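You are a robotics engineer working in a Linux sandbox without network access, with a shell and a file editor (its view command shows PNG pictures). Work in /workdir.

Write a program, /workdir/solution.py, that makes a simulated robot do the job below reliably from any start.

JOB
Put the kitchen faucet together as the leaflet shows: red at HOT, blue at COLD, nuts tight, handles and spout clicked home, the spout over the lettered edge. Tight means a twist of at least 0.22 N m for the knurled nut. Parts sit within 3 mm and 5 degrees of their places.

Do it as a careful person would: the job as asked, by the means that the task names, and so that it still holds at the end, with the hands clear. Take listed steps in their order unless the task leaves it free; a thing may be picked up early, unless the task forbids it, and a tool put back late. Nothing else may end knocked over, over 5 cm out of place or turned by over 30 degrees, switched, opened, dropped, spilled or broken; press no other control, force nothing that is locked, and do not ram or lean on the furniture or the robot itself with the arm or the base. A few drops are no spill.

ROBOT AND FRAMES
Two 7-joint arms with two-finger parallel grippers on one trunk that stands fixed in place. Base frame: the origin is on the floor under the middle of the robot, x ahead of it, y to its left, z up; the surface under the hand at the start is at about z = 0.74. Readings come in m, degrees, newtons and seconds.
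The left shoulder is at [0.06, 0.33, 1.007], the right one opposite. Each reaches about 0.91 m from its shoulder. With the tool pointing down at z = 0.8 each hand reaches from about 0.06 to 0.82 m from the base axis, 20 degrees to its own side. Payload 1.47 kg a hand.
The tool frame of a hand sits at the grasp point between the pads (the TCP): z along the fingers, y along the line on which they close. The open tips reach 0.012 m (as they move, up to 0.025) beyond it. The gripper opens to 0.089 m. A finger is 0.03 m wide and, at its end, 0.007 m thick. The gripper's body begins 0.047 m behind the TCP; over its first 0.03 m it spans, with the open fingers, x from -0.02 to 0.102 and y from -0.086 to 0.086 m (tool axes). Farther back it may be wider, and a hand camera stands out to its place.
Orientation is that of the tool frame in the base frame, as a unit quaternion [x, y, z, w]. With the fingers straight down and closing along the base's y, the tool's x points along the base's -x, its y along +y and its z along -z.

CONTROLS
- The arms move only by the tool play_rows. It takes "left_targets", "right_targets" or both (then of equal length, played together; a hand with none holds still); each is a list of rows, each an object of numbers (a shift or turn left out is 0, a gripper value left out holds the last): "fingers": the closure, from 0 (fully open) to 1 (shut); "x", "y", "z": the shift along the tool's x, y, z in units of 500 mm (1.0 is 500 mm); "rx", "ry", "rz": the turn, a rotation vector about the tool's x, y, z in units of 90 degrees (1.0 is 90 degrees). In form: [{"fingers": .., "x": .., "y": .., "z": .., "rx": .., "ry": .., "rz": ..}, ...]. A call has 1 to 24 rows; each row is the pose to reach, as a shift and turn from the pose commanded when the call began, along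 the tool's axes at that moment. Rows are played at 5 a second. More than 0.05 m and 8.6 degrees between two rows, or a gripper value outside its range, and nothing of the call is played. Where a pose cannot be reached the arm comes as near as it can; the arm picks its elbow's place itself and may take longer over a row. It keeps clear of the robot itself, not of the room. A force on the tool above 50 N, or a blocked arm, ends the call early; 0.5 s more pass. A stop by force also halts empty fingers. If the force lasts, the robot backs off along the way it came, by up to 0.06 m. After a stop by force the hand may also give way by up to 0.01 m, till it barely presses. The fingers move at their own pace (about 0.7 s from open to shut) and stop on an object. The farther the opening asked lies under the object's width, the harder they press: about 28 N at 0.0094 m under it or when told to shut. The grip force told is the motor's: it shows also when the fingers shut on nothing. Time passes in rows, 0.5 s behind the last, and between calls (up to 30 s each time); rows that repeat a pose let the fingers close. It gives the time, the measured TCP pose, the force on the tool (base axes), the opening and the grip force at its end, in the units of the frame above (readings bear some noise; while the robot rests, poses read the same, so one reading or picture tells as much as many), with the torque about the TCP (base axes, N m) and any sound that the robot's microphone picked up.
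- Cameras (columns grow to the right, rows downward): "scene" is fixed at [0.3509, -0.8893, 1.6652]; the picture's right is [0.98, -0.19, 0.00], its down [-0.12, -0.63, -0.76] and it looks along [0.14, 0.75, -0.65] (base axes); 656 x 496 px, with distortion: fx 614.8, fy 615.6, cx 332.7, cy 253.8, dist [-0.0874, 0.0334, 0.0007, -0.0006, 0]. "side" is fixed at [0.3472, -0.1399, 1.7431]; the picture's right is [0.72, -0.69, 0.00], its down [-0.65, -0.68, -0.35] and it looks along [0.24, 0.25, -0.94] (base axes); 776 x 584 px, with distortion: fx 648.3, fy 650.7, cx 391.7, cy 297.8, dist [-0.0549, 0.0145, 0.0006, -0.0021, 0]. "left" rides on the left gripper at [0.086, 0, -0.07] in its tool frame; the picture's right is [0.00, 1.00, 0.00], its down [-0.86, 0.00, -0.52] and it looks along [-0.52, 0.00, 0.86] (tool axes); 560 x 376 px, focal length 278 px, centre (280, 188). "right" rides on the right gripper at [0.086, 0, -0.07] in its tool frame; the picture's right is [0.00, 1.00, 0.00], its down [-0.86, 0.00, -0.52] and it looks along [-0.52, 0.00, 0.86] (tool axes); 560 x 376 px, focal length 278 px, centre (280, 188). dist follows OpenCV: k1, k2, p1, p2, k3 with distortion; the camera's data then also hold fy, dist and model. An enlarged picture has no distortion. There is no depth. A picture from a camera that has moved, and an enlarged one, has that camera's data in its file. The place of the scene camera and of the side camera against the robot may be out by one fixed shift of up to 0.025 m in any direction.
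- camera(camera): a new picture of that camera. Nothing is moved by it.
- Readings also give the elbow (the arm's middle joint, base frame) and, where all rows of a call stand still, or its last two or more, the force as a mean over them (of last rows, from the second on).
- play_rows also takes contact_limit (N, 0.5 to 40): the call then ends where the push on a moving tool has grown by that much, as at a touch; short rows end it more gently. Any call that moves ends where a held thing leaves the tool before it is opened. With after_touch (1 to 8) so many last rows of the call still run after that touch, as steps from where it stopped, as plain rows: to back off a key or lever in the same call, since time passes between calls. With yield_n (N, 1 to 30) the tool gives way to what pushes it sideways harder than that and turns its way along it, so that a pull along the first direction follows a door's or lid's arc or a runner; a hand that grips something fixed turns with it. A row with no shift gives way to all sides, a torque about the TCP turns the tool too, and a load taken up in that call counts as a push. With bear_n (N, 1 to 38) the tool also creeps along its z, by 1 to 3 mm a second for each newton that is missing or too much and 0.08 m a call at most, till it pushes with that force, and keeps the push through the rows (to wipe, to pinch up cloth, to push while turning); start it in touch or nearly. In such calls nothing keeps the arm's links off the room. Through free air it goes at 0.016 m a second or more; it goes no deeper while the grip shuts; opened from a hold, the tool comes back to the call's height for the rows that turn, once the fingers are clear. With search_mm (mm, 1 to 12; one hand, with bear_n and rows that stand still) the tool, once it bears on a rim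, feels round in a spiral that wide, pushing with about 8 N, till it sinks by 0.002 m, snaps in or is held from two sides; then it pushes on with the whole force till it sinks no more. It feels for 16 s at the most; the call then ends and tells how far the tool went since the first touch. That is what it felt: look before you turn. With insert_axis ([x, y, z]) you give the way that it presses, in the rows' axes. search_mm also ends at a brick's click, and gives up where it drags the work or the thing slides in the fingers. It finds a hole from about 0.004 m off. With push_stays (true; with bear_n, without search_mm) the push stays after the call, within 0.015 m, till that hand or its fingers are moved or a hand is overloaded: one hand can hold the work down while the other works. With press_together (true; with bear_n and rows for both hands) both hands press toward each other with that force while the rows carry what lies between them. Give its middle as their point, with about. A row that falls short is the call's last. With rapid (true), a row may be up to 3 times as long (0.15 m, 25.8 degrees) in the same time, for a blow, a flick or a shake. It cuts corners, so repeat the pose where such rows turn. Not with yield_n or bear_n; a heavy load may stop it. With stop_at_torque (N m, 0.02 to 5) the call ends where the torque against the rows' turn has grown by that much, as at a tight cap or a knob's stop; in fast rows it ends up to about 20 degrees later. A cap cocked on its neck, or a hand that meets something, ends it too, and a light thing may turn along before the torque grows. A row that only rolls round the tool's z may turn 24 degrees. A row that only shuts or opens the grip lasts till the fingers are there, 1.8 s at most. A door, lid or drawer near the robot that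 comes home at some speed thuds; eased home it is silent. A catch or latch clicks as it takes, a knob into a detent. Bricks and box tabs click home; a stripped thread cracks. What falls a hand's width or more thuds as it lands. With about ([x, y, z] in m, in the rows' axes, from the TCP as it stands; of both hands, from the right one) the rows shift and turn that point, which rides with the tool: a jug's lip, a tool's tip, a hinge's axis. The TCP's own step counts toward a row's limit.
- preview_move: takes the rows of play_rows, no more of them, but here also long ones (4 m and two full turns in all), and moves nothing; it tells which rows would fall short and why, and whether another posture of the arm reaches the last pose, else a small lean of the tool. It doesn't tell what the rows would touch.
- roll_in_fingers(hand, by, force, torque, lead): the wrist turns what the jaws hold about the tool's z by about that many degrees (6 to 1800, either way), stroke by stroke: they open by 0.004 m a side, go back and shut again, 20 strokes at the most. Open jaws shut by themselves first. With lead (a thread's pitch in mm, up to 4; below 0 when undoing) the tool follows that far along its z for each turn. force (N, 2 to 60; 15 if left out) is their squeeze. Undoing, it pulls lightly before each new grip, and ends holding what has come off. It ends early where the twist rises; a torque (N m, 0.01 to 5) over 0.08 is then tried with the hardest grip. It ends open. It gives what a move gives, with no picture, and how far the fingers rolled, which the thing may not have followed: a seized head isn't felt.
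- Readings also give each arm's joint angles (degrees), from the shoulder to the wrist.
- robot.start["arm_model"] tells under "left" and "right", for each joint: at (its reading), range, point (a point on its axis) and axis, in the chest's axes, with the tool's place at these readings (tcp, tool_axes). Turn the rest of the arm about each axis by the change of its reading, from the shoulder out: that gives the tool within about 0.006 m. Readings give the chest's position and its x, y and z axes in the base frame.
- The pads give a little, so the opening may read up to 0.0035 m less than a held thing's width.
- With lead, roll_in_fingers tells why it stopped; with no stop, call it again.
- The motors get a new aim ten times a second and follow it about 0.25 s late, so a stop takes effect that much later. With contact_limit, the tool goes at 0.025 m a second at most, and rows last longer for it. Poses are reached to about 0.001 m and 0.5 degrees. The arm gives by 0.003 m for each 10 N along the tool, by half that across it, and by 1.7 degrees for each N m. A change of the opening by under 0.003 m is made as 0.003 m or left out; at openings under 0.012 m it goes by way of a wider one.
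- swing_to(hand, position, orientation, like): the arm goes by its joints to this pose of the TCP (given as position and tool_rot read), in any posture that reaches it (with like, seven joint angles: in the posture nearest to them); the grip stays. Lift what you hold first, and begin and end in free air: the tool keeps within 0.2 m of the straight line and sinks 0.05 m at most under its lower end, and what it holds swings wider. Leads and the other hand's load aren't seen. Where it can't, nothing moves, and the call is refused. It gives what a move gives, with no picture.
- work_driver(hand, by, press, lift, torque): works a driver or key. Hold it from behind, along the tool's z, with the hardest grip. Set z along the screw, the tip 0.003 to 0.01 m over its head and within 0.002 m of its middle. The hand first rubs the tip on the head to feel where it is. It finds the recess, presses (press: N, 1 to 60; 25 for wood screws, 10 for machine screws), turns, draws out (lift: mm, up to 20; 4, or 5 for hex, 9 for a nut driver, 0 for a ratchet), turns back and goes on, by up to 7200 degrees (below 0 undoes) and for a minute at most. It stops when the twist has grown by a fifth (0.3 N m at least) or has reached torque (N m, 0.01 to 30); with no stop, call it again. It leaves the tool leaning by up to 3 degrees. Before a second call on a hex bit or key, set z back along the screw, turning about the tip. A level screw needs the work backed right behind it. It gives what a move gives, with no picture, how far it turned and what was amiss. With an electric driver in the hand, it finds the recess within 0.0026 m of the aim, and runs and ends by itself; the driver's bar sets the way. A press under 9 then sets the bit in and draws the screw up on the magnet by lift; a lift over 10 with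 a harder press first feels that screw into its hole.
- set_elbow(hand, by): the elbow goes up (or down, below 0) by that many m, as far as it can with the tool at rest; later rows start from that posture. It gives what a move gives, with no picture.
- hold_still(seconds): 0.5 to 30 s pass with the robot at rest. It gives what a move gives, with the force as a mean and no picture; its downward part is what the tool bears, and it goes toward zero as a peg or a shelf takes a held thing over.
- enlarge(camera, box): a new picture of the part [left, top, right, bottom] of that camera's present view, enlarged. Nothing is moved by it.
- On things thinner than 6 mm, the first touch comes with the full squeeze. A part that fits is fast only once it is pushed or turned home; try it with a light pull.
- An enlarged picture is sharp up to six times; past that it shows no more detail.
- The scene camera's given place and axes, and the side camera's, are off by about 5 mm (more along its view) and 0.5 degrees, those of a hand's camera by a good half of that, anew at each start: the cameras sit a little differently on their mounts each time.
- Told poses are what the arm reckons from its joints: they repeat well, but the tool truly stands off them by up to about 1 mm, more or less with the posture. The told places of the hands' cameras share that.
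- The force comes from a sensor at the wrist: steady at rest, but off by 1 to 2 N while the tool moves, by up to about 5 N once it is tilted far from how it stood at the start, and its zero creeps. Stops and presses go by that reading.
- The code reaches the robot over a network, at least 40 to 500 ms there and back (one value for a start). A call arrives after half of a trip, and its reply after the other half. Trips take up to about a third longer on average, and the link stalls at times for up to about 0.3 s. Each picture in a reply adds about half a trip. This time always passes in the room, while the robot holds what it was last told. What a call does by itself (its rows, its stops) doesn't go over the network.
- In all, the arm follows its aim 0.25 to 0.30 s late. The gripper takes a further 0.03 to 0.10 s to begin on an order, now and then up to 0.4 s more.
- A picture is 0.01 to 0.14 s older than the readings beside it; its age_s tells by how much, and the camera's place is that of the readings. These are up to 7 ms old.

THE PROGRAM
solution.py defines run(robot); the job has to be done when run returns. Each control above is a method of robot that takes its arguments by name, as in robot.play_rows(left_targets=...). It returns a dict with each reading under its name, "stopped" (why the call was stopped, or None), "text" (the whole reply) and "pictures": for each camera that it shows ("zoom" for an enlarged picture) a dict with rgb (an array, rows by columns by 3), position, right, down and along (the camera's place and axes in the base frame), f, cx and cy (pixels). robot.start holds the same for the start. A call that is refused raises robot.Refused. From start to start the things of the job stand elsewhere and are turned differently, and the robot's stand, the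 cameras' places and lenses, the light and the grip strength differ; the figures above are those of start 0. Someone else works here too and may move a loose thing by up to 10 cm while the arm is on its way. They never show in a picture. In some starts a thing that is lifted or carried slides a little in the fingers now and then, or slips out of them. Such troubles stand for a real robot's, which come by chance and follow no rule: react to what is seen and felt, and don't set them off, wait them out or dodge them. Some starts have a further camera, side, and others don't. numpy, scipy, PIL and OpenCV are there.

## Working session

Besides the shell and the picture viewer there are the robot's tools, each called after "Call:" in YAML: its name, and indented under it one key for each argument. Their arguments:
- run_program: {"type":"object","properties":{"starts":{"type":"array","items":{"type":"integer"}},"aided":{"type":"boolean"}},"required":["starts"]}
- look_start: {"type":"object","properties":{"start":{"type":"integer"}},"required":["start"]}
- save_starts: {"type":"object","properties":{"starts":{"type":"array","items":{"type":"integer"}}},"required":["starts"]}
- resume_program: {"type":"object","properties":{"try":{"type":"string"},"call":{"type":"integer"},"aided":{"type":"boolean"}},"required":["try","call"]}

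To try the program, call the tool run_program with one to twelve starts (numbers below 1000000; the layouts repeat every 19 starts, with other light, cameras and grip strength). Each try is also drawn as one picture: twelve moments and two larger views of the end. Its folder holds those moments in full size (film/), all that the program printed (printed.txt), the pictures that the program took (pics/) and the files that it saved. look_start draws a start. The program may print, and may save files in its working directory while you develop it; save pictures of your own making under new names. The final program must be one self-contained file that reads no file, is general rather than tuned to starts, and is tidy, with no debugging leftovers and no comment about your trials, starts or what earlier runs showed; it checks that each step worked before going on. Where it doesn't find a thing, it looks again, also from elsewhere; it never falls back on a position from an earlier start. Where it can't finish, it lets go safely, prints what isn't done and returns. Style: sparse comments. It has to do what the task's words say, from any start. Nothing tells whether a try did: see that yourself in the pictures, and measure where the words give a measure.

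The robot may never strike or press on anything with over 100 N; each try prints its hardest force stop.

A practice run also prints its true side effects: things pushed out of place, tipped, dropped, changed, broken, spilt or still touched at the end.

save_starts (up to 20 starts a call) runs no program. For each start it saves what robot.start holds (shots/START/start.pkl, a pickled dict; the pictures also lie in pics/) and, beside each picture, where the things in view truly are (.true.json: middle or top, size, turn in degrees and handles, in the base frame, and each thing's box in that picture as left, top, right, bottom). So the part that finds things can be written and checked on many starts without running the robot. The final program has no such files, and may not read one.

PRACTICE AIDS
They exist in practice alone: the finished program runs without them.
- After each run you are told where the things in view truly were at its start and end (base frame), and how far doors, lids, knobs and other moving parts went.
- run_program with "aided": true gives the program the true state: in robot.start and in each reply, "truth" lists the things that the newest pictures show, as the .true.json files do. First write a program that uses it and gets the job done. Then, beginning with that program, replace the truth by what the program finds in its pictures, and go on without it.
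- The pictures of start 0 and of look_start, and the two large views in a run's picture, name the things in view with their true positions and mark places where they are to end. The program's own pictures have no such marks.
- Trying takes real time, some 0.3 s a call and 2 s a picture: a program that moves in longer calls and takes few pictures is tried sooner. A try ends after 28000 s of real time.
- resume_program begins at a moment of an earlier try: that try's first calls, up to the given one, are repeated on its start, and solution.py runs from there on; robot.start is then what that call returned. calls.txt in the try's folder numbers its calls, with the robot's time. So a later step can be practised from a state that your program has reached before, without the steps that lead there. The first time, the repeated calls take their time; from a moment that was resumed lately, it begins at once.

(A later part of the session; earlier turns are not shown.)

Call:
run_program:
  starts: [0,39,40,41,42,43,46,48]
  aided: true

```text
start 0: the program ran to its end; ended at 1678 s after 705 calls; force stops 0; side effects: none; picture: runs/026_start0/film.png
truly, at the start (base frame, m): deck plate middle [0.537, 0.049, 0.748], turned -94.0 degrees; hot cartridge middle [0.535, 0.218, 0.768], turned -162.0 degrees; cold cartridge middle [0.782, 0.248, 0.768], turned -164.0 degrees; spout collar middle [0.415, 0.086, 0.752], turned 124.0 degrees; knurled nut middle [0.481, 0.282, 0.75], turned -178.0 degrees; red capped handle middle [0.448, -0.128, 0.757], turned -95.0 degrees; knurled nut middle [0.439, 0.205, 0.75], turned -66.0 degrees; blue capped handle middle [0.506, -0.202, 0.757], turned 180.0 degrees; faucet spout middle [0.579, -0.085, 0.779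], turned 58.0 degrees
truly, at the end (base frame, m): deck plate middle [0.65, 0.031, 0.798], turned -90.0 degrees; hot cartridge middle [0.65, 0.132, 0.83], turned -159.0 degrees; cold cartridge middle [0.65, -0.072, 0.83], turned -160.0 degrees; spout collar middle [0.65, 0.03, 0.818], turned 120.0 degrees; knurled nut middle [0.65, 0.132, 0.827], turned -174.0 degrees; red capped handle middle [0.65, 0.132, 0.857], turned -90.0 degrees; knurled nut middle [0.65, -0.072, 0.827], turned -64.0 degrees; blue capped handle middle [0.65, -0.072, 0.857], turned -178.0 degrees; faucet spout middle [0.659, -0.224, 0.835], turned -56.0 degrees; faucet leaflet middle [0.875, -0.029, 0.873], turned -80.0 degrees; folded blue t-shirt middle [0.612, -0.45, 0.769], turned -89.0 degrees; folded blue t-shirt middle [0.607, -0.448, 0.749], turned -91.0 degrees
no clear way for the right hand
the spout cannot be gripped as it lies
the spout is nowhere to be seen
no clear way for the right hand
no clear way for the right hand
no clear way for the right hand
not done: spout

start 39: the program crashed; ended at 1109 s after 531 calls; force stops 0; side effects: none; picture: runs/026_start39/film.png
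truly, at the start (base frame, m): deck plate middle [0.52, -0.065, 0.748], turned -87.0 degrees; hot cartridge middle [0.757, -0.075, 0.768], turned 91.0 degrees; cold cartridge middle [0.571, 0.26, 0.768], turned 178.0 degrees; spout collar middle [0.434, -0.051, 0.752], turned 34.0 degrees; knurled nut middle [0.527, 0.192, 0.75], turned -52.0 degrees; red capped handle middle [0.492, -0.251, 0.757], turned -84.0 degrees; knurled nut middle [0.476, 0.113, 0.75], turned -170.0 degrees; blue capped handle middle [0.59, -0.267, 0.757], turned -75.0 degrees; faucet spout middle [0.744, -0.249, 0.755], turned 169.0 degrees
truly, at the end (base frame, m): deck plate middle [0.65, -0.019, 0.798], turned -90.0 degrees; hot cartridge middle [0.65, 0.081, 0.83], turned 97.0 degrees; cold cartridge middle [0.65, -0.122, 0.83], turned 179.0 degrees; spout collar middle [0.651, -0.02, 0.818], turned 27.0 degrees; knurled nut middle [0.65, -0.122, 0.827], turned -61.0 degrees; red capped handle middle [0.65, 0.081, 0.857], turned -90.0 degrees; knurled nut middle [0.65, 0.082, 0.827], turned -177.0 degrees; blue capped handle middle [0.65, -0.122, 0.857], turned -90.0 degrees; faucet spout middle [0.604, -0.02, 0.9], turned -90.0 degrees; faucet leaflet middle [0.924, -0.045, 0.873], turned -85.0 degrees
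the spout slipped out of the fingers
Traceback (most recent call last):
  File "solution.py", line 2040, in run
    job.work()
    ~~~~~~~~^^
  File "solution.py", line 2091, in _w
    self.take_hold(sp,g);post=frame(self.seat(sp)[:3,3])
    ~~~~~~~~~~~~~~^^^^^^
  File "solution.py", line 1746, in take_hold
    self.lose(part, "could not be reached")
    ~~~~~~~~~^^^^^^^^^^^^^^^^^^^^^^^^^^^^^^
  File "solution.py", line 1657, in lose
    raise Trouble(f"the {part.name} {why}")
<run_path>.Trouble: the spout could not be reached

start 40: the program crashed; ended at 1336 s after 568 calls; force stops 0; side effects: none; picture: runs/026_start40/film.png
truly, at the start (base frame, m): deck plate middle [0.604, 0.086, 0.748], turned -80.0 degrees; hot cartridge middle [0.829, 0.255, 0.768], turned 27.0 degrees; cold cartridge middle [0.72, 0.287, 0.768], turned 122.0 degrees; spout collar middle [0.492, 0.095, 0.752], turned 83.0 degrees; knurled nut middle [0.533, 0.283, 0.75], turned -20.0 degrees; red capped handle middle [0.459, -0.068, 0.757], turned -141.0 degrees; knurled nut middle [0.484, 0.198, 0.75], turned -3.0 degrees; blue capped handle middle [0.52, -0.193, 0.757], turned -131.0 degrees; faucet spout middle [0.715, -0.198, 0.755], turned 176.0 degrees
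truly, at the end (base frame, m): deck plate middle [0.7, 0.03, 0.798], turned -90.0 degrees; hot cartridge middle [0.7, 0.132, 0.83], turned 24.0 degrees; cold cartridge middle [0.7, -0.072, 0.83], turned 110.0 degrees; spout collar middle [0.7, 0.03, 0.818], turned 81.0 degrees; knurled nut middle [0.7, 0.132, 0.827], turned -26.0 degrees; red capped handle middle [0.7, 0.132, 0.857], turned -180.0 degrees; knurled nut middle [0.7, -0.072, 0.827], turned -4.0 degrees; blue capped handle middle [0.7, -0.072, 0.857], turned -90.0 degrees; faucet spout middle [0.655, 0.03, 0.9], turned -90.0 degrees; faucet leaflet middle [0.92, -0.003, 0.873], turned -88.0 degrees; folded blue t-shirt middle [0.661, -0.45, 0.769], turned -89.0 degrees
no clear way for the right hand
no clear way for the right hand
no clear way for the right hand
Traceback (most recent call last):
  File "solution.py", line 2040, in run
    job.work()
    ~~~~~~~~^^
  File "solution.py", line 2091, in _w
    self.take_hold(sp,g);post=frame(self.seat(sp)[:3,3])
    ~~~~~~~~~~~~~~^^^^^^
  File "solution.py", line 1746, in take_hold
    self.lose(part, "could not be reached")
    ~~~~~~~~~^^^^^^^^^^^^^^^^^^^^^^^^^^^^^^
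  File "solution.py", line 1657, in lose
    raise Trouble(f"the {part.name} {why}")
<run_path>.Trouble: the spout could not be reached

start 41: the program crashed; ended at 1058 s after 518 calls; force stops 0; side effects: none; picture: runs/026_start41/film.png
truly, at the start (base frame, m): deck plate middle [0.544, -0.071, 0.748], turned -79.0 degrees; hot cartridge middle [0.727, -0.069, 0.768], turned -24.0 degrees; cold cartridge middle [0.752, 0.054, 0.768], turned -63.0 degrees; spout collar middle [0.436, -0.186, 0.752], turned 142.0 degrees; knurled nut middle [0.432, 0.127, 0.75], turned 142.0 degrees; red capped handle middle [0.483, -0.27, 0.757], turned 135.0 degrees; knurled nut middle [0.446, 0.021, 0.75], turned 15.0 degrees; blue capped handle middle [0.572, -0.364, 0.757], turned 14.0 degrees; faucet spout middle [0.683, -0.342, 0.766], turned -89.0 degrees
truly, at the end (base frame, m): deck plate middle [0.65, -0.12, 0.798], turned -90.0 degrees; hot cartridge middle [0.65, -0.018, 0.83], turned -25.0 degrees; cold cartridge middle [0.65, -0.222, 0.83], turned -70.0 degrees; spout collar middle [0.651, -0.12, 0.818], turned 137.0 degrees; knurled nut middle [0.65, -0.018, 0.827], turned 143.0 degrees; red capped handle middle [0.65, -0.018, 0.857], turned 90.0 degrees; knurled nut middle [0.65, -0.222, 0.827], turned 20.0 degrees; blue capped handle middle [0.65, -0.222, 0.857], turned 0.0 degrees; faucet spout middle [0.604, -0.12, 0.9], turned -90.0 degrees; faucet leaflet middle [0.914, -0.119, 0.873], turned -88.0 degrees
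Traceback (most recent call last):
  File "solution.py", line 2040, in run
    job.work()
    ~~~~~~~~^^
  File "solution.py", line 2091, in _w
    self.take_hold(sp,g);post=frame(self.seat(sp)[:3,3])
    ~~~~~~~~~~~~~~^^^^^^
  File "solution.py", line 1740, in take_hold
    self.travel(arm, backed(part.pose @ grasp.pinch, APPROACH), grasp.opening)
    ~~~~~~~~~~~^^^^^^^^^^^^^^^^^^^^^^^^^^^^^^^^^^^^^^^^^^^^^^^^^^^^^^^^^^^^^^^
  File "solution.py", line 1263, in travel
    postures = arm.sweep(self.route(arm, goal, max(arm.width, width or 0)), 0.005)
                         ~~~~~~~~~~^^^^^^^^^^^^^^^^^^^^^^^^^^^^^^^^^^^^^^^
  File "solution.py", line 1259, in route
    raise Trouble(f"no clear way for the {arm.name} hand")
<run_path>.Trouble: no clear way for the right hand

start 42: the program crashed; ended at 1372 s after 533 calls; force stops 0; side effects: none; picture: runs/026_start42/film.png
truly, at the start (base frame, m): deck plate middle [0.531, 0.05, 0.748], turned -96.0 degrees; hot cartridge middle [0.747, 0.068, 0.768], turned -24.0 degrees; cold cartridge middle [0.55, 0.233, 0.768], turned -97.0 degrees; spout collar middle [0.438, -0.023, 0.752], turned -154.0 degrees; knurled nut middle [0.543, 0.305, 0.75], turned -80.0 degrees; red capped handle middle [0.421, -0.15, 0.757], turned -4.0 degrees; knurled nut middle [0.482, 0.231, 0.75], turned 109.0 degrees; blue capped handle middle [0.507, -0.14, 0.757], turned 39.0 degrees; faucet spout middle [0.585, -0.098, 0.765], turned -149.0 degrees
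truly, at the end (base frame, m): deck plate middle [0.65, 0.03, 0.798], turned -90.0 degrees; hot cartridge middle [0.65, 0.132, 0.83], turned -26.0 degrees; cold cartridge middle [0.65, -0.072, 0.83], turned -95.0 degrees; spout collar middle [0.651, 0.03, 0.818], turned -152.0 degrees; knurled nut middle [0.65, 0.132, 0.827], turned -80.0 degrees; red capped handle middle [0.65, 0.132, 0.857], turned 0.0 degrees; knurled nut middle [0.65, -0.072, 0.827], turned 101.0 degrees; blue capped handle middle [0.65, -0.072, 0.857], turned 0.0 degrees; faucet spout middle [0.601, 0.026, 0.899], turned -87.0 degrees; faucet leaflet middle [0.928, -0.002, 0.873], turned -91.0 degrees
Traceback (most recent call last):
  File "solution.py", line 2040, in run
    job.work()
    ~~~~~~~~^^
  File "solution.py", line 2095, in _w
    self.review(arm,sp,self.faucet(),stay=True)
    ~~~~~~~~~~~^^^^^^^^^^^^^^^^^^^^^^^^^^^^^^^^
  File "solution.py", line 1723, in review
    self.lose(part, "is not where it was put")
    ~~~~~~~~~^^^^^^^^^^^^^^^^^^^^^^^^^^^^^^^^^
  File "solution.py", line 1657, in lose
    raise Trouble(f"the {part.name} {why}")
<run_path>.Trouble: the spout is not where it was put

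start 43: the program crashed; ended at 1290 s after 507 calls; force stops 0; side effects: none; picture: runs/026_start43/film.png
truly, at the start (base frame, m): deck plate middle [0.523, -0.024, 0.748], turned -95.0 degrees; hot cartridge middle [0.75, -0.053, 0.768], turned -118.0 degrees; cold cartridge middle [0.734, 0.055, 0.768], turned 81.0 degrees; spout collar middle [0.537, 0.193, 0.752], turned -173.0 degrees; knurled nut middle [0.442, 0.204, 0.75], turned -135.0 degrees; red capped handle middle [0.433, -0.083, 0.757], turned 113.0 degrees; knurled nut middle [0.439, 0.061, 0.75], turned -37.0 degrees; blue capped handle middle [0.544, -0.21, 0.757], turned 61.0 degrees; faucet spout middle [0.668, -0.257, 0.755], turned -154.0 degrees
truly, at the end (base frame, m): deck plate middle [0.65, -0.021, 0.798], turned -90.0 degrees; hot cartridge middle [0.65, 0.082, 0.83], turned -121.0 degrees; cold cartridge middle [0.65, -0.122, 0.83], turned 79.0 degrees; spout collar middle [0.651, -0.02, 0.818], turned -179.0 degrees; knurled nut middle [0.65, -0.122, 0.827], turned -139.0 degrees; red capped handle middle [0.65, 0.082, 0.857], turned 90.0 degrees; knurled nut middle [0.65, 0.082, 0.827], turned -39.0 degrees; blue capped handle middle [0.65, -0.122, 0.857], turned 90.0 degrees; faucet spout middle [0.604, -0.021, 0.9], turned -90.0 degrees; faucet leaflet middle [0.907, 0.011, 0.873], turned -92.0 degrees
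Traceback (most recent call last):
  File "solution.py", line 2040, in run
    job.work()
    ~~~~~~~~^^
  File "solution.py", line 2091, in _w
    self.take_hold(sp,g);post=frame(self.seat(sp)[:3,3])
    ~~~~~~~~~~~~~~^^^^^^
  File "solution.py", line 1746, in take_hold
    self.lose(part, "could not be reached")
    ~~~~~~~~~^^^^^^^^^^^^^^^^^^^^^^^^^^^^^^
  File "solution.py", line 1657, in lose
    raise Trouble(f"the {part.name} {why}")
<run_path>.Trouble: the spout could not be reached

start 46: the program ran to its end; ended at 1231 s after 598 calls; force stops 1, the hardest at 110 N; side effects: fc spout is still touched; picture: runs/026_start46/film.png
truly, at the start (base frame, m): deck plate middle [0.537, -0.018, 0.748], turned -88.0 degrees; hot cartridge middle [0.798, 0.148, 0.768], turned 125.0 degrees; cold cartridge middle [0.75, 0.022, 0.768], turned 154.0 degrees; spout collar middle [0.425, -0.024, 0.752], turned -114.0 degrees; knurled nut middle [0.474, 0.182, 0.75], turned 23.0 degrees; red capped handle middle [0.435, -0.201, 0.757], turned 159.0 degrees; knurled nut middle [0.424, 0.063, 0.75], turned 23.0 degrees; blue capped handle middle [0.485, -0.299, 0.757], turned -86.0 degrees; faucet spout middle [0.639, -0.296, 0.755], turned -7.0 degrees
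truly, at the end (base frame, m): deck plate middle [0.651, -0.071, 0.798], turned -90.0 degrees; hot cartridge middle [0.65, 0.032, 0.83], turned 128.0 degrees; cold cartridge middle [0.65, -0.172, 0.83], turned 135.0 degrees; spout collar middle [0.65, -0.071, 0.818], turned -119.0 degrees; knurled nut middle [0.65, 0.032, 0.827], turned 20.0 degrees; red capped handle middle [0.65, 0.032, 0.857], turned 180.0 degrees; knurled nut middle [0.65, -0.172, 0.827], turned 18.0 degrees; blue capped handle middle [0.65, -0.172, 0.857], turned -90.0 degrees; faucet spout middle [0.604, -0.07, 0.9], turned -90.0 degrees; faucet leaflet middle [0.902, -0.132, 0.873], turned -91.0 degrees
the deck plate slipped out of the fingers
the left hand fell short
the right hand was stopped on its way
no clear way for the right hand
no clear way for the right hand
no clear way for the right hand
no clear way for the right hand
no clear way for the right hand
no clear way for the right hand
no clear way for the right hand
no clear way for the right hand
no clear way for the right hand
no clear way for the right hand
no clear way for the right hand
no clear way for the right hand
no clear way for the right hand
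the spout would not go on
no clear way for the right hand
no clear way for the right hand
no clear way for the right hand
not done: spout

start 48: the program ran to its end; ended at 1638 s after 686 calls; force stops 1, the hardest at 52 N; side effects: none; picture: runs/026_start48/film.png
truly, at the start (base frame, m): deck plate middle [0.581, 0.118, 0.748], turned -82.0 degrees; hot cartridge middle [0.689, 0.26, 0.768], turned -108.0 degrees; cold cartridge middle [0.779, 0.057, 0.768], turned 50.0 degrees; spout collar middle [0.488, 0.044, 0.752], turned -43.0 degrees; knurled nut middle [0.475, 0.238, 0.75], turned 64.0 degrees; red capped handle middle [0.476, -0.155, 0.757], turned 133.0 degrees; knurled nut middle [0.475, 0.12, 0.75], turned -115.0 degrees; blue capped handle middle [0.573, -0.133, 0.757], turned -162.0 degrees; faucet spout middle [0.608, -0.049, 0.763], turned 39.0 degrees
truly, at the end (base frame, m): deck plate middle [0.7, 0.08, 0.798], turned -90.0 degrees; hot cartridge middle [0.7, 0.182, 0.83], turned -108.0 degrees; cold cartridge middle [0.7, -0.022, 0.83], turned 55.0 degrees; spout collar middle [0.701, 0.079, 0.818], turned -37.0 degrees; knurled nut middle [0.7, 0.182, 0.827], turned 65.0 degrees; red capped handle middle [0.7, 0.182, 0.857], turned 90.0 degrees; knurled nut middle [0.7, -0.022, 0.827], turned -120.0 degrees; blue capped handle middle [0.7, -0.022, 0.857], turned -179.0 degrees; faucet spout middle [0.655, 0.083, 0.9], turned -94.0 degrees; faucet leaflet middle [0.952, 0.126, 0.873], turned -79.0 degrees
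the right hand fell short
the right hand fell short
the right hand fell short
the right hand fell short
the right hand fell short
the right hand fell short
the right hand fell short
the right hand fell short
the right hand fell short
the right hand fell short
the right hand fell short
the right hand fell short
the right hand fell short
the spout would not go on
no clear way for the left hand
no clear way for the left hand
no clear way for the left hand
the right hand fell short
the right hand fell short
the right hand fell short
not done: spout
```

```bash
cd /workdir; grep -v "register\|  push\|rolled" runs/026_start46/notes.txt | cut -c1-260 | awk '/DONE collar/{f=1} f' | head -60
```

```text
   DONE collar 997.100
   take spout right 0.040 [0. 0. 0.] 30.569 30.000 [ 0.65 -0.07  0.8 ]
   travel left 33 [-18.3 -40.6  -8.6 137.7  -5.6  82.5 -83.9] [-30.29 -39.96   0.   137.56  -0.    82.41 -90.27] 1.315
   travel right 32 [  9.6  20.7  -2.9 116.4 -44.1  23.   76.8] [  6.96  20.62   0.   116.13 -45.27  23.79  77.28] 0.736
  confirm#35 spout s=0.18 d=[-0.3   0.19 -0.02] r=[ 0.03 -0.01 -0.37] yaw 43.7 tilt 2.2 | true-fit [ 1.36 -0.07  0.08] yaw -45.0 tilt 2
   gripped 0.018 0.018 27.7 [-0.3  3.6  0.9]
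   travel right 18 [ 35.8  48.5  -2.3  58.2 -26.9  84.4 114. ] [ 34.52  48.28   0.    58.35 -28.14  84.75 114.75] 1.001
   travel left 35 [-46.8 -53.4  37.1 119.2  58.3  87.3 124.2] [ 26.39 -33.5    0.   123.71  11.72  58.72 158.1 ] 2.397
   travel left 52 [ 27.2 -27.6  50.4 112.  -23.1  75.9 -99.7] [ 94.07 -14.67   0.   110.06 -44.86  89.08 -83.31] 1.025
  hold#36 spout s=0.31 d=[ 2.08 -1.6   0.17] r=[ 1.83  0.12 -0.17] yaw -0.1 tilt 1.5 | true-fit [-0.62  0.12 -0.17] yaw -90.0 tilt 2
    [right play_rows t=1077 p=[647.9 -60.8 872.5]] stopped in row 5 (right hand): touch | 
   lowered 0.708 [-0.06 -0.53  1.32]
   travel left 54 [ 15.6 -30.4  43.1 115.1  -2.2  70.  -51. ] [ 15.65 -22.72   0.   137.7   49.14  40.79 104.16] 285.439
   travel left 40 [ 15.6 -30.4  43.1 115.1  -2.2  70.  -51. ] [  3.31 -33.56   0.   140.2   46.21  54.92 101.98] 298.053
   travel left 42 [ 15.6 -30.4  43.1 115.1  -2.2  70.  -51. ] [ 31.06 -33.02   0.   150.29  28.43  20.92 143.23] 228.791
   travel left 41 [ 15.6 -30.4  43.1 115.1  -2.2  70.  -51. ] [ 26.84 -34.64   0.   130.35  12.21  53.24 157.26] 211.737
  square#37 spout s=0.27 d=[-0.75  0.05 -0.75] r=[ 0.24 -0.13 -0.82] yaw -0.9 tilt 0.3 | true-fit [0.22 0.22 0.65] yaw -90.0 tilt 0
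    [right play_rows t=1100 p=[647.4 -61.3 871.3]]  | snap
   travel left 47 [  7.5 -29.4  41.4 110.9   7.6  74.5 -28.4] [ 15.69 -22.78   0.   138.01  49.35  40.59 103.92] 261.021
   travel left 34 [  7.5 -29.4  41.4 110.9   7.6  74.5 -28.4] [ 12.48 -23.97   0.   120.53  26.91  62.52 124.36] 248.498
   travel left 35 [  7.5 -29.4  41.4 110.9   7.6  74.5 -28.4] [  3.32 -33.68   0.   140.54  46.32  54.76 101.79] 272.902
   travel left 40 [  7.5 -29.4  41.4 110.9   7.6  74.5 -28.4] [ 31.16 -33.07   0.   150.61  28.62  20.65 143.08] 206.551
  review#38 spout s=0.17 d=[ 2.54 13.65  0.18] r=[  0.09   0.12 -17.9 ] yaw -18.1 tilt 0.2 | true-fit [ -3.36 -13.55   0.5 ] yaw -90.0 tilt 0
   take spout right 0.040 [0. 0. 0.] 29.990 30.000 [ 0.65 -0.07  0.8 ]
   travel left 24 [  7.5 -29.4  41.4 110.9   7.6  74.5 -28.4] [-30.29 -39.96   0.   137.56  -0.    82.41 -90.27] 507.028
   TROUBLE the left hand fell short
    [right play_rows t=1131 p=[ 605.3  -27.9 1011.7]] stopped in row 5 (left hand): the arm was blocked (arm near the other arm) | 
   take spout right 0.040 [0. 0. 0.] 29.990 30.000 [ 0.65 -0.07  0.8 ]
   travel left 37 [-14.3 -40.9 -11.2 137.4  -7.4  83.1 -81.8] [-30.29 -39.96   0.   137.56  -0.    82.41 -90.27] 0.374
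    [right play_rows t=1156 p=[ 614.7 -107.9  942.7]] stopped in row 22 (right hand): the force on the tool passed its limit at 110 N (the readings are from after t | 
   travel right 41 [-54.7  52.9  85.8 115.4 -63.4  40.8  14.2] [ 21.39  13.35   0.   117.72  27.13  22.87 -43.15] 19.915
   TROUBLE the right hand was stopped on its way
   take spout right 0.040 [0. 0. 0.] 29.990 30.000 [ 0.65 -0.07  0.8 ]
   TROUBLE no clear way for the right hand
   take spout right 0.040 [0. 0. 0.] 29.990 30.000 [ 0.65 -0.07  0.8 ]
   TROUBLE no clear way for the right hand
   take spout right 0.040 [0. 0. 0.] 29.990 30.000 [ 0.65 -0.07  0.8 ]
   TROUBLE no clear way for the right hand
   take spout right 0.040 [0. 0. 0.] 29.990 30.000 [ 0.65 -0.07  0.8 ]
   TROUBLE no clear way for the right hand
   take spout right 0.040 [0. 0. 0.] 29.990 30.000 [ 0.65 -0.07  0.8 ]
   TROUBLE no clear way for the right hand
   take spout right 0.040 [0. 0. 0.] 29.990 30.000 [ 0.65 -0.07  0.8 ]
   TROUBLE no clear way for the right hand
   take spout right 0.040 [0. 0. 0.] 29.990 30.000 [ 0.65 -0.07  0.8 ]
   TROUBLE no clear way for the right hand
   take spout right 0.040 [0. 0. 0.] 29.990 30.000 [ 0.65 -0.07  0.8 ]
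   TROUBLE no clear way for the right hand
   take spout right 0.040 [0. 0. 0.] 29.990 30.000 [ 0.65 -0.07  0.8 ]
   TROUBLE no clear way for the right hand
   take spout right 0.040 [0. 0. 0.] 29.990 30.000 [ 0.65 -0.07  0.8 ]
   TROUBLE no clear way for the right hand
   take spout right 0.040 [0. 0. 0.] 29.990 30.000 [ 0.65 -0.07  0.8 ]
   TROUBLE no clear way for the right hand
   take spout right 0.040 [0. 0. 0.] 29.990 30.000 [ 0.65 -0.07  0.8 ]
   TROUBLE no clear way for the right hand
   take spout right 0.040 [0. 0. 0.] 29.990 30.000 [ 0.65 -0.07  0.8 ]
   TROUBLE no clear way for the right hand
   TROUBLE no clear way for the right hand
   TROUBLE no clear way for the right hand
```

View /workdir/runs/026_start46/film.png

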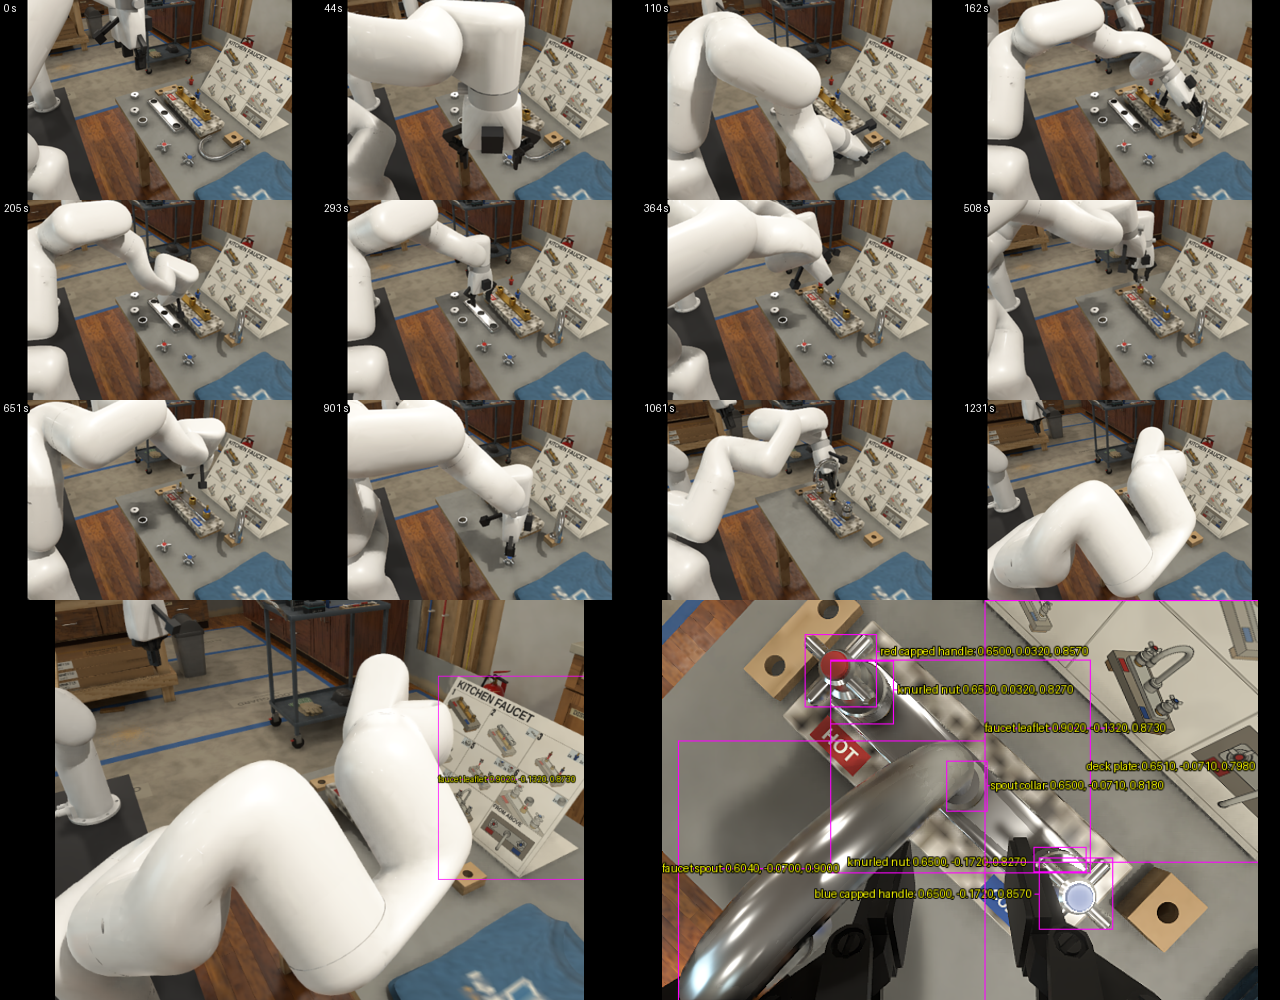

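```bash
cd /workdir && ls runs/026_start46 | head -60 | tr '\n' ' '; echo; awk '$0~/ 10[6-9][0-9]| 11[0-6][0-9]/' runs/026_start46/calls.txt | cut -c1-220 | head -120
```

```text
calls.txt film film.png n000.pkl n001.pkl n002.pkl n003.pkl n004.pkl n005.pkl n006.pkl n007.pkl n008.pkl n009.pkl n010.pkl n011.pkl n012.pkl n013.pkl n014.pkl n015.pkl n016.pkl n017.pkl n018.pkl n019.pkl n020.pkl n021.pkl n022.pkl n023.pkl n024.pkl n025.pkl n026.pkl n027.pkl n028.pkl n029.pkl n030.pkl n031.pkl n032.pkl n033.pkl n034.pkl n035.pkl n036.pkl n037.pkl n038.pkl notes.txt pics printed.txt solution.py 
509 1061.3 s play_rows
510 1066.1 s play_rows
511 1069.1 s play_rows
512 1069.2 s enlarge
513 1072.7 s play_rows
514 1073.9 s play_rows
515 1075.1 s play_rows
516 1077.4 s play_rows
517 1078.4 s hold_still
518 1078.5 s enlarge
519 1078.6 s enlarge
520 1082.7 s play_rows
521 1083.7 s hold_still
522 1084.8 s play_rows
523 1085.9 s hold_still
524 1087.0 s play_rows
525 1088.0 s hold_still
526 1089.1 s play_rows
527 1090.2 s hold_still
528 1092.1 s play_rows
529 1093.3 s play_rows
530 1094.6 s play_rows
531 1095.8 s play_rows
532 1097.0 s play_rows
533 1098.2 s play_rows
534 1099.5 s play_rows
535 1100.9 s play_rows
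536 1101.9 s play_rows
537 1102.9 s hold_still
538 1105.6 s play_rows
539 1105.6 s enlarge
540 1105.7 s enlarge
541 1109.2 s play_rows
542 1110.2 s hold_still
543 1111.3 s play_rows
544 1112.4 s hold_still
545 1113.4 s play_rows
546 1114.5 s hold_still
547 1115.6 s play_rows
548 1116.7 s hold_still
549 1119.7 s play_rows
550 1120.7 s hold_still
551 1121.8 s hold_still
552 1122.8 s hold_still
553 1125.5 s play_rows
554 1128.5 s play_rows
555 1131.2 s play_rows
556 1132.3 s hold_still
557 1135.4 s play_rows
558 1142.1 s play_rows
559 1146.3 s play_rows
560 1151.6 s play_rows
561 1156.4 s play_rows
562 1157.4 s hold_still
563 1158.5 s hold_still
564 1159.5 s hold_still
565 1163.0 s hold_still
566 1164.1 s hold_still
567 1167.7 s hold_still
568 1168.7 s hold_still
```

```bash
cd /workdir && for s in 0 48; do echo "=== $s"; grep -v "register\|  push\|rolled" runs/026_start$s/notes.txt | cut -c1-230 | awk '/DONE collar/{f=1} f' | head -42; done
```

```text
=== 0
   DONE collar 1105.500
   take spout right 0.040 [0. 0. 0.] 30.940 30.000 [0.65 0.03 0.8 ]
   travel left 27 [-27.5 -39.8  -2.  137.7  -1.2  82.4 -88.9] [-30.24 -39.99   0.   137.57  -0.01  82.41 -90.24] 1.800
   travel right 56 [-37.9  74.6  77.2  65.4 -40.1  79.  -85.1] [  -1.99   48.14    0.     66.32   31.13   75.59 -118.3 ] 1.296
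  confirm#31 spout s=0.20 d=[ 0.26 -0.13  0.06] r=[ 0.24  0.22 -0.34] yaw 29.7 tilt 2.5 | true-fit [1.09 0.14 0.13] yaw -60.0 tilt 3
   gripped 0.018 0.018 27.3 [ 1.6 -0.5  0.8]
   TROUBLE no clear way for the right hand
   travel right 36 [-37.2  74.5  76.1  69.5 -39.7  74.6 -82.3] [   0.97   47.08    0.     70.23   32.73   71.68 -117.26] 0.671
    [right play_rows t=1181 p=[ 699.7 -205.4  832.2]] stopped in row 3 (right hand): touch | 
   travel right 44 [-23.7  35.8  45.4  51.  -22.1 100.5 101. ] [-0.5  30.05  0.   51.92  3.03 98.04 89.91] 0.681
   travel right 36 [-11.4  38.7  74.9  69.3 -51.5 103.1 -68.5] [ 32.88  20.06   0.    72.95 -14.99  87.84 -86.45] 0.604
   travel right 18 [ -52.1   47.6  106.4   85.5  -49.4  102.9 -134.7] [  12.7     4.07    0.     88.94   -0.67   84.07 -167.26] 1.299
   travel right 42 [-19.8  44.2  69.1  48.2 -40.2  98.5 -17.2] [  9.7   30.67   0.    50.77   5.19  91.19 -34.86] 0.675
  search#32 spout s=0.00 d=[0. 0. 0.] r=[0. 0. 0.] yaw 29.4 tilt 2.4 | true-fit [  2.33  -2.99 -24.54] yaw -56.0 tilt 3
  in place#33 spout s=0.26 d=[  1.08  -3.27 -25.65] r=[ 0.64 -0.71  4.28] yaw 33.6 tilt 3.4 | true-fit [1.25 0.28 1.12] yaw -56.0 tilt 3
   travel right 23 [-128.3   71.2  138.2  132.8  -41.5  107.6  -39.1] [-30.29 -39.95   0.   137.57  -0.01  82.38 -90.29] 1.603
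   travel left 21 [  -0.6   14.     8.8   94.2   -1.5   74.6 -163.8] [   7.08   14.07    0.     94.      0.8    74.84 -165.28] 0.471
   travel left 12 [  13.4   16.2   20.1   89.2   -2.3   83.  -156.2] [  30.41   15.08    0.     89.82    2.78   82.62 -160.3 ] 1.335
   travel left 18 [  8.1  18.1   7.   88.8  10.3  72.6 -89. ] [ 13.9   17.92   0.    88.83  12.54  72.88 -90.08] 0.508
   travel left 16 [ 14.2  14.6  -1.9 103.3  11.   41.6 -25. ] [ 12.53  14.52   0.   103.36  10.05  41.53 -24.31] 0.315
   travel left 15 [ 26.1  19.2 -18.9 101.   -9.1  49.1  52.4] [  9.41  18.27   0.   100.99 -17.41  49.73  57.65] 0.551
   travel left 16 [ 27.1  13.7 -25.5  97.6   6.1  69.8 109.4] [  4.4   12.62   0.    97.43  -0.    69.95 113.86] 0.632
   travel left 30 [ 25.  -53.4 -34.6 135.8 -27.2  92.  -58.2] [-30.24 -39.99   0.   137.57  -0.01  82.41 -90.24] 1.315
   travel right 55 [ -11.6   51.7   85.    75.6  -45.6  100.1 -131.3] [  36.41   23.12    0.     78.46    2.8    85.92 -159.87] 3.581
   travel right 40 [-28.4  48.1  77.5  78.8 -36.   82.3 -61.3] [ 19.39  23.89   0.    80.31  12.38  75.27 -89.06] 1.077
   travel right 34 [-35.3  34.4  65.4  97.  -34.8  48.6   3.4] [ 17.32  18.03   0.    98.52   9.77  42.84 -23.92] 1.072
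   travel right 27 [-23.6  25.4  46.   97.7 -38.7  57.4  70.4] [ 14.56  19.12   0.    99.79 -17.31  50.03  57.44] 7.815
   travel right 20 [-26.4  17.   42.8  97.8 -12.   70.6 122.4] [ 11.1   12.38   0.    97.77  -0.    69.86 113.87] 7.450
  overlook#33 spout s=0.00 d=[0. 0. 0.] r=[0. 0. 0.] yaw 29.4 tilt 2.4 | true-fit [  2.33  -2.99 -24.54] yaw -56.0 tilt 3
  found#34 spout s=0.00 d=[0. 0. 0.] r=[0. 0. 0.] yaw 169.7 tilt 99.7 | true-fit [-171.69  -78.87   44.67] yaw -56.0 tilt 3
   TROUBLE the spout cannot be gripped as it lies
  search#34 spout s=0.00 d=[0. 0. 0.] r=[0. 0. 0.] yaw 169.7 tilt 99.7 | true-fit [-171.69  -78.87   44.67] yaw -56.0 tilt 3
   travel right 30 [-28.2 -39.9  -1.6 137.8  -0.8  81.9 -89.3] [-30.29 -39.95   0.   137.57  -0.01  82.38 -90.29] 1.803
   travel left 23 [  47.7   19.6  -48.2   93.6   15.4   76.5 -175.2] [   7.08   14.07    0.     94.      0.8    74.84 -165.28] 0.400
   travel left 12 [  61.3   17.8  -37.    89.8   12.9   83.9 -167.7] [  30.41   15.08    0.     89.82    2.78   82.62 -160.3 ] 1.846
   travel left 18 [  53.5   25.7  -50.8   87.3   32.2   78.8 -102.4] [ 13.9   17.92   0.    88.83  12.54  72.88 -90.08] 1.022
   travel left 16 [ 67.   29.1 -65.6 100.9  45.   52.2 -45.3] [ 12.53  14.52   0.   103.36  10.05  41.53 -24.31] 0.918
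   travel left 17 [ 69.2  51.1 -81.1  98.3  45.7  60.8  18.6] [  9.41  18.27   0.   100.99 -17.41  49.73  57.65] 0.350
   travel left 21 [ 65.8  49.8 -91.   93.7  50.   88.6  82. ] [  4.4   12.62   0.    97.43  -0.    69.95 113.86] 0.472
   travel left 34 [ 101.8   50.1 -148.9  136.5   23.5   89.1 -117.5] [-30.24 -39.99   0.   137.57  -0.01  82.41 -90.24] 0.900
   travel right 22 [   3.6   17.2   12.9   90.4   -2.9   75.9 -162.8] [  14.31   16.96    0.     90.05    0.8    75.88 -165.19] 2.696
   travel right 12 [  19.4   24.6   22.8   78.3   -6.    86.3 -154.2] [  36.41   23.12    0.     78.46    2.8    85.92 -159.87] 0.707
=== 48
   DONE collar 1078.300
   take spout right 0.040 [0. 0. 0.] 31.441 30.000 [0.7  0.08 0.8 ]
   travel left 30 [-19.2 -40.4  -7.7 137.4  -5.2  82.7 -84.6] [-30.28 -40.04   0.   137.63  -0.    82.41 -90.26] 0.728
   travel right 42 [-25.6  63.8  54.2  63.2 -17.6  63.6 -79.6] [   2.52   51.54    0.     62.28   34.3    67.16 -102.63] 1.525
  confirm#31 spout s=0.23 d=[ 0.29 -0.77 -0.06] r=[0.4  0.16 0.03] yaw 30.6 tilt 2.6 | true-fit [-0.6  -0.36  0.56] yaw -60.0 tilt 3
   gripped 0.018 0.018 27.3 [-0.9 -0.4 -0.2]
   travel right 26 [  0.5  51.9  44.   74.3 -25.6  38.8 -20. ] [ 29.47  43.01   0.    74.36  24.19  38.58 -46.57] 0.743
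   travel left 37 [-51.1 -36.1  54.8 122.1  52.3  56.8 134.6] [ 19.36 -17.77   0.   125.97   9.06  39.6  164.05] 0.780
   travel left 17 [-33.2  29.9  47.1  70.9  11.3  82.2  98.1] [-1.79 24.18  0.   69.03 33.   88.26 86.77] 1.097
  hold#32 spout s=0.32 d=[ 0.22 -0.05 -0.45] r=[-1.31  0.24  2.52] yaw 2.6 tilt 1.4 | true-fit [ 0.08 -0.63  0.81] yaw -87.0 tilt 1
   travel left 49 [-49.9  19.6 104.  104.7 -52.1  73.2 -99.3] [  41.78   -3.23    0.    107.19  -31.56   60.54 -111.15] 0.466
  hold#33 spout s=0.30 d=[-0.02 -0.31  0.06] r=[-0.11  0.06  0.3 ] yaw 0.5 tilt 0.4 | true-fit [ 0.37 -0.09  0.76] yaw -90.0 tilt 0
    [right play_rows t=1190 p=[695.6  72.8 896.3]] stopped in row 2 (right hand): touch | 
   lowered 23.961 [-0.18 -0.12  0.  ]
   searched 0.261 [-1.03 -1.54  1.26] [12.58  7.54  5.27]
   travel left 45 [-27.3  17.4  43.4  84.6   6.9  72.7 117.1] [  8.27  13.36   0.    84.37  19.97  74.57 109.23] 0.417
  square#34 spout s=0.18 d=[ 0.06 -0.13 -0.28] r=[-0.58  0.44  1.53] yaw 2.2 tilt 1.0 | true-fit [ 0.34 -0.29  0.59] yaw -89.0 tilt 2
   travel left 45 [ -31.    -7.8   69.2  112.9  -24.8   52.3 -113.1] [  41.49   -2.6     0.    112.35  -33.44   55.5  -107.76] 0.796
  square#35 spout s=0.03 d=[ 1.44 11.06  0.11] r=[ -0.21   0.72 -12.62] yaw -12.1 tilt 0.3 | true-fit [ -1.96 -10.17  -0.24] yaw -91.0 tilt 2
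   travel left 48 [-100.   -27.7   92.4   93.    47.7   79.5  108.1] [ 11.29   5.03   0.    96.13  17.19  65.62 126.  ] 1.333
  square#36 spout s=0.11 d=[ 0.05 -0.28 -0.22] r=[-0.23  0.36  1.67] yaw 1.7 tilt 0.5 | true-fit [-1.45  0.5   0.1 ] yaw -91.0 tilt 2
    [right play_rows t=1273 p=[694.7  72.3 870.7]]  | snap
   travel left 28 [-139.5  -46.3  113.5   43.7   52.6  107.6   91.4] [ 15.13  34.24   0.    47.08   7.77  96.52 106.18] 0.477
  review#37 spout s=0.24 d=[-0.07  3.06 -0.5 ] r=[-0.1  -0.09 -3.68] yaw -3.6 tilt 0.1 | true-fit [0.69 0.07 1.18] yaw -94.0 tilt 0
   take spout left 0.040 [0. 0. 0.] 29.965 30.000 [0.7  0.08 0.8 ]
   travel right 29 [-41.7 -40.5   7.7 137.9   5.4  82.2 -96.8] [-30.25 -39.95   0.   137.56   0.    82.38 -90.27] 2.371
   travel left 58 [ 15.7  50.4  35.9  60.1 -57.3  85.4 108.5] [ 34.32  45.41   0.    62.02 -31.1   75.21  99.62] 0.943
  confirm#38 spout s=0.23 d=[-0.02 -0.47 -0.01] r=[ 0.01 -0.01  0.53] yaw -3.1 tilt 0.1 | true-fit [0.71 0.54 1.19] yaw -94.0 tilt 0
   gripped 0.018 0.018 27.8 [-7.4 -3.3  4.1]
   travel right 30 [   1.6  -40.6   61.9  117.5   -5.3   61.9 -114.4] [ 85.87 -12.7    0.   114.62 -45.99  78.68 -84.38] 1.882
  square#39 spout s=0.20 d=[0.15 0.51 1.42] r=[-0.09  0.1  -0.33] yaw -3.4 tilt 0.2 | true-fit [ 0.56  0.03 -0.23] yaw -94.0 tilt 0
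   travel right 14 [  29.2  -23.7    8.1  145.4   -8.3   13.5 -164.9] [  36.71  -23.67    0.    145.    -19.02   14.62 -156.81] 1.148
  square#40 spout s=0.20 d=[0.13 2.46 1.05] r=[-0.21  0.07 -2.9 ] yaw -3.3 tilt 0.2 | true-fit [0.74 0.13 0.05] yaw -94.0 tilt 0
   travel right 16 [ 25.8 -22.7  49.1 117.1 -28.8  67.5 -96.9] [ 85.82 -13.11   0.   115.03 -45.99  78.64 -84.42] 1.122
  square#41 spout s=0.17 d=[-0.11  2.12  1.31] r=[ 0.27  0.08 -3.63] yaw -3.6 tilt 0.1 | true-fit [ 0.61  0.33 -0.04] yaw -94.0 tilt 0
   travel right 56 [-22.1 -31.1  43.8 137.9  67.3  37.5 114.4] [ 29.3  -22.21   0.   141.88  34.64  19.7  135.7 ] 0.901
  review#42 spout s=0.24 d=[0.31 3.06 0.25] r=[-0.16  0.01 -3.38] yaw -3.3 tilt 0.2 | true-fit [0.32 0.07 0.43] yaw -94.0 tilt 0
   take spout left 0.040 [0. 0. 0.] 29.857 30.000 [0.7  0.08 0.8 ]
   travel right 37 [-11.4 -41.4 -13.2 137.3  -8.7  83.3 -80.4] [-30.25 -39.95   0.   137.56   0.    82.38 -90.27] 0.721
   travel left 8 [ 18.2  49.7  31.1  59.2 -53.4  84.5 106.9] [ 34.28  45.76   0.    61.27 -30.91  75.71  99.56] 0.255
  confirm#43 spout s=0.22 d=[-0.15 -0.31 -0.05] r=[ 0.11 -0.07  0.06] yaw -3.2 tilt 0.1 | true-fit [0.47 0.38 0.49] yaw -94.0 tilt 0
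   gripped 0.018 0.018 28.0 [-6.1 -5.3  4.9]
```

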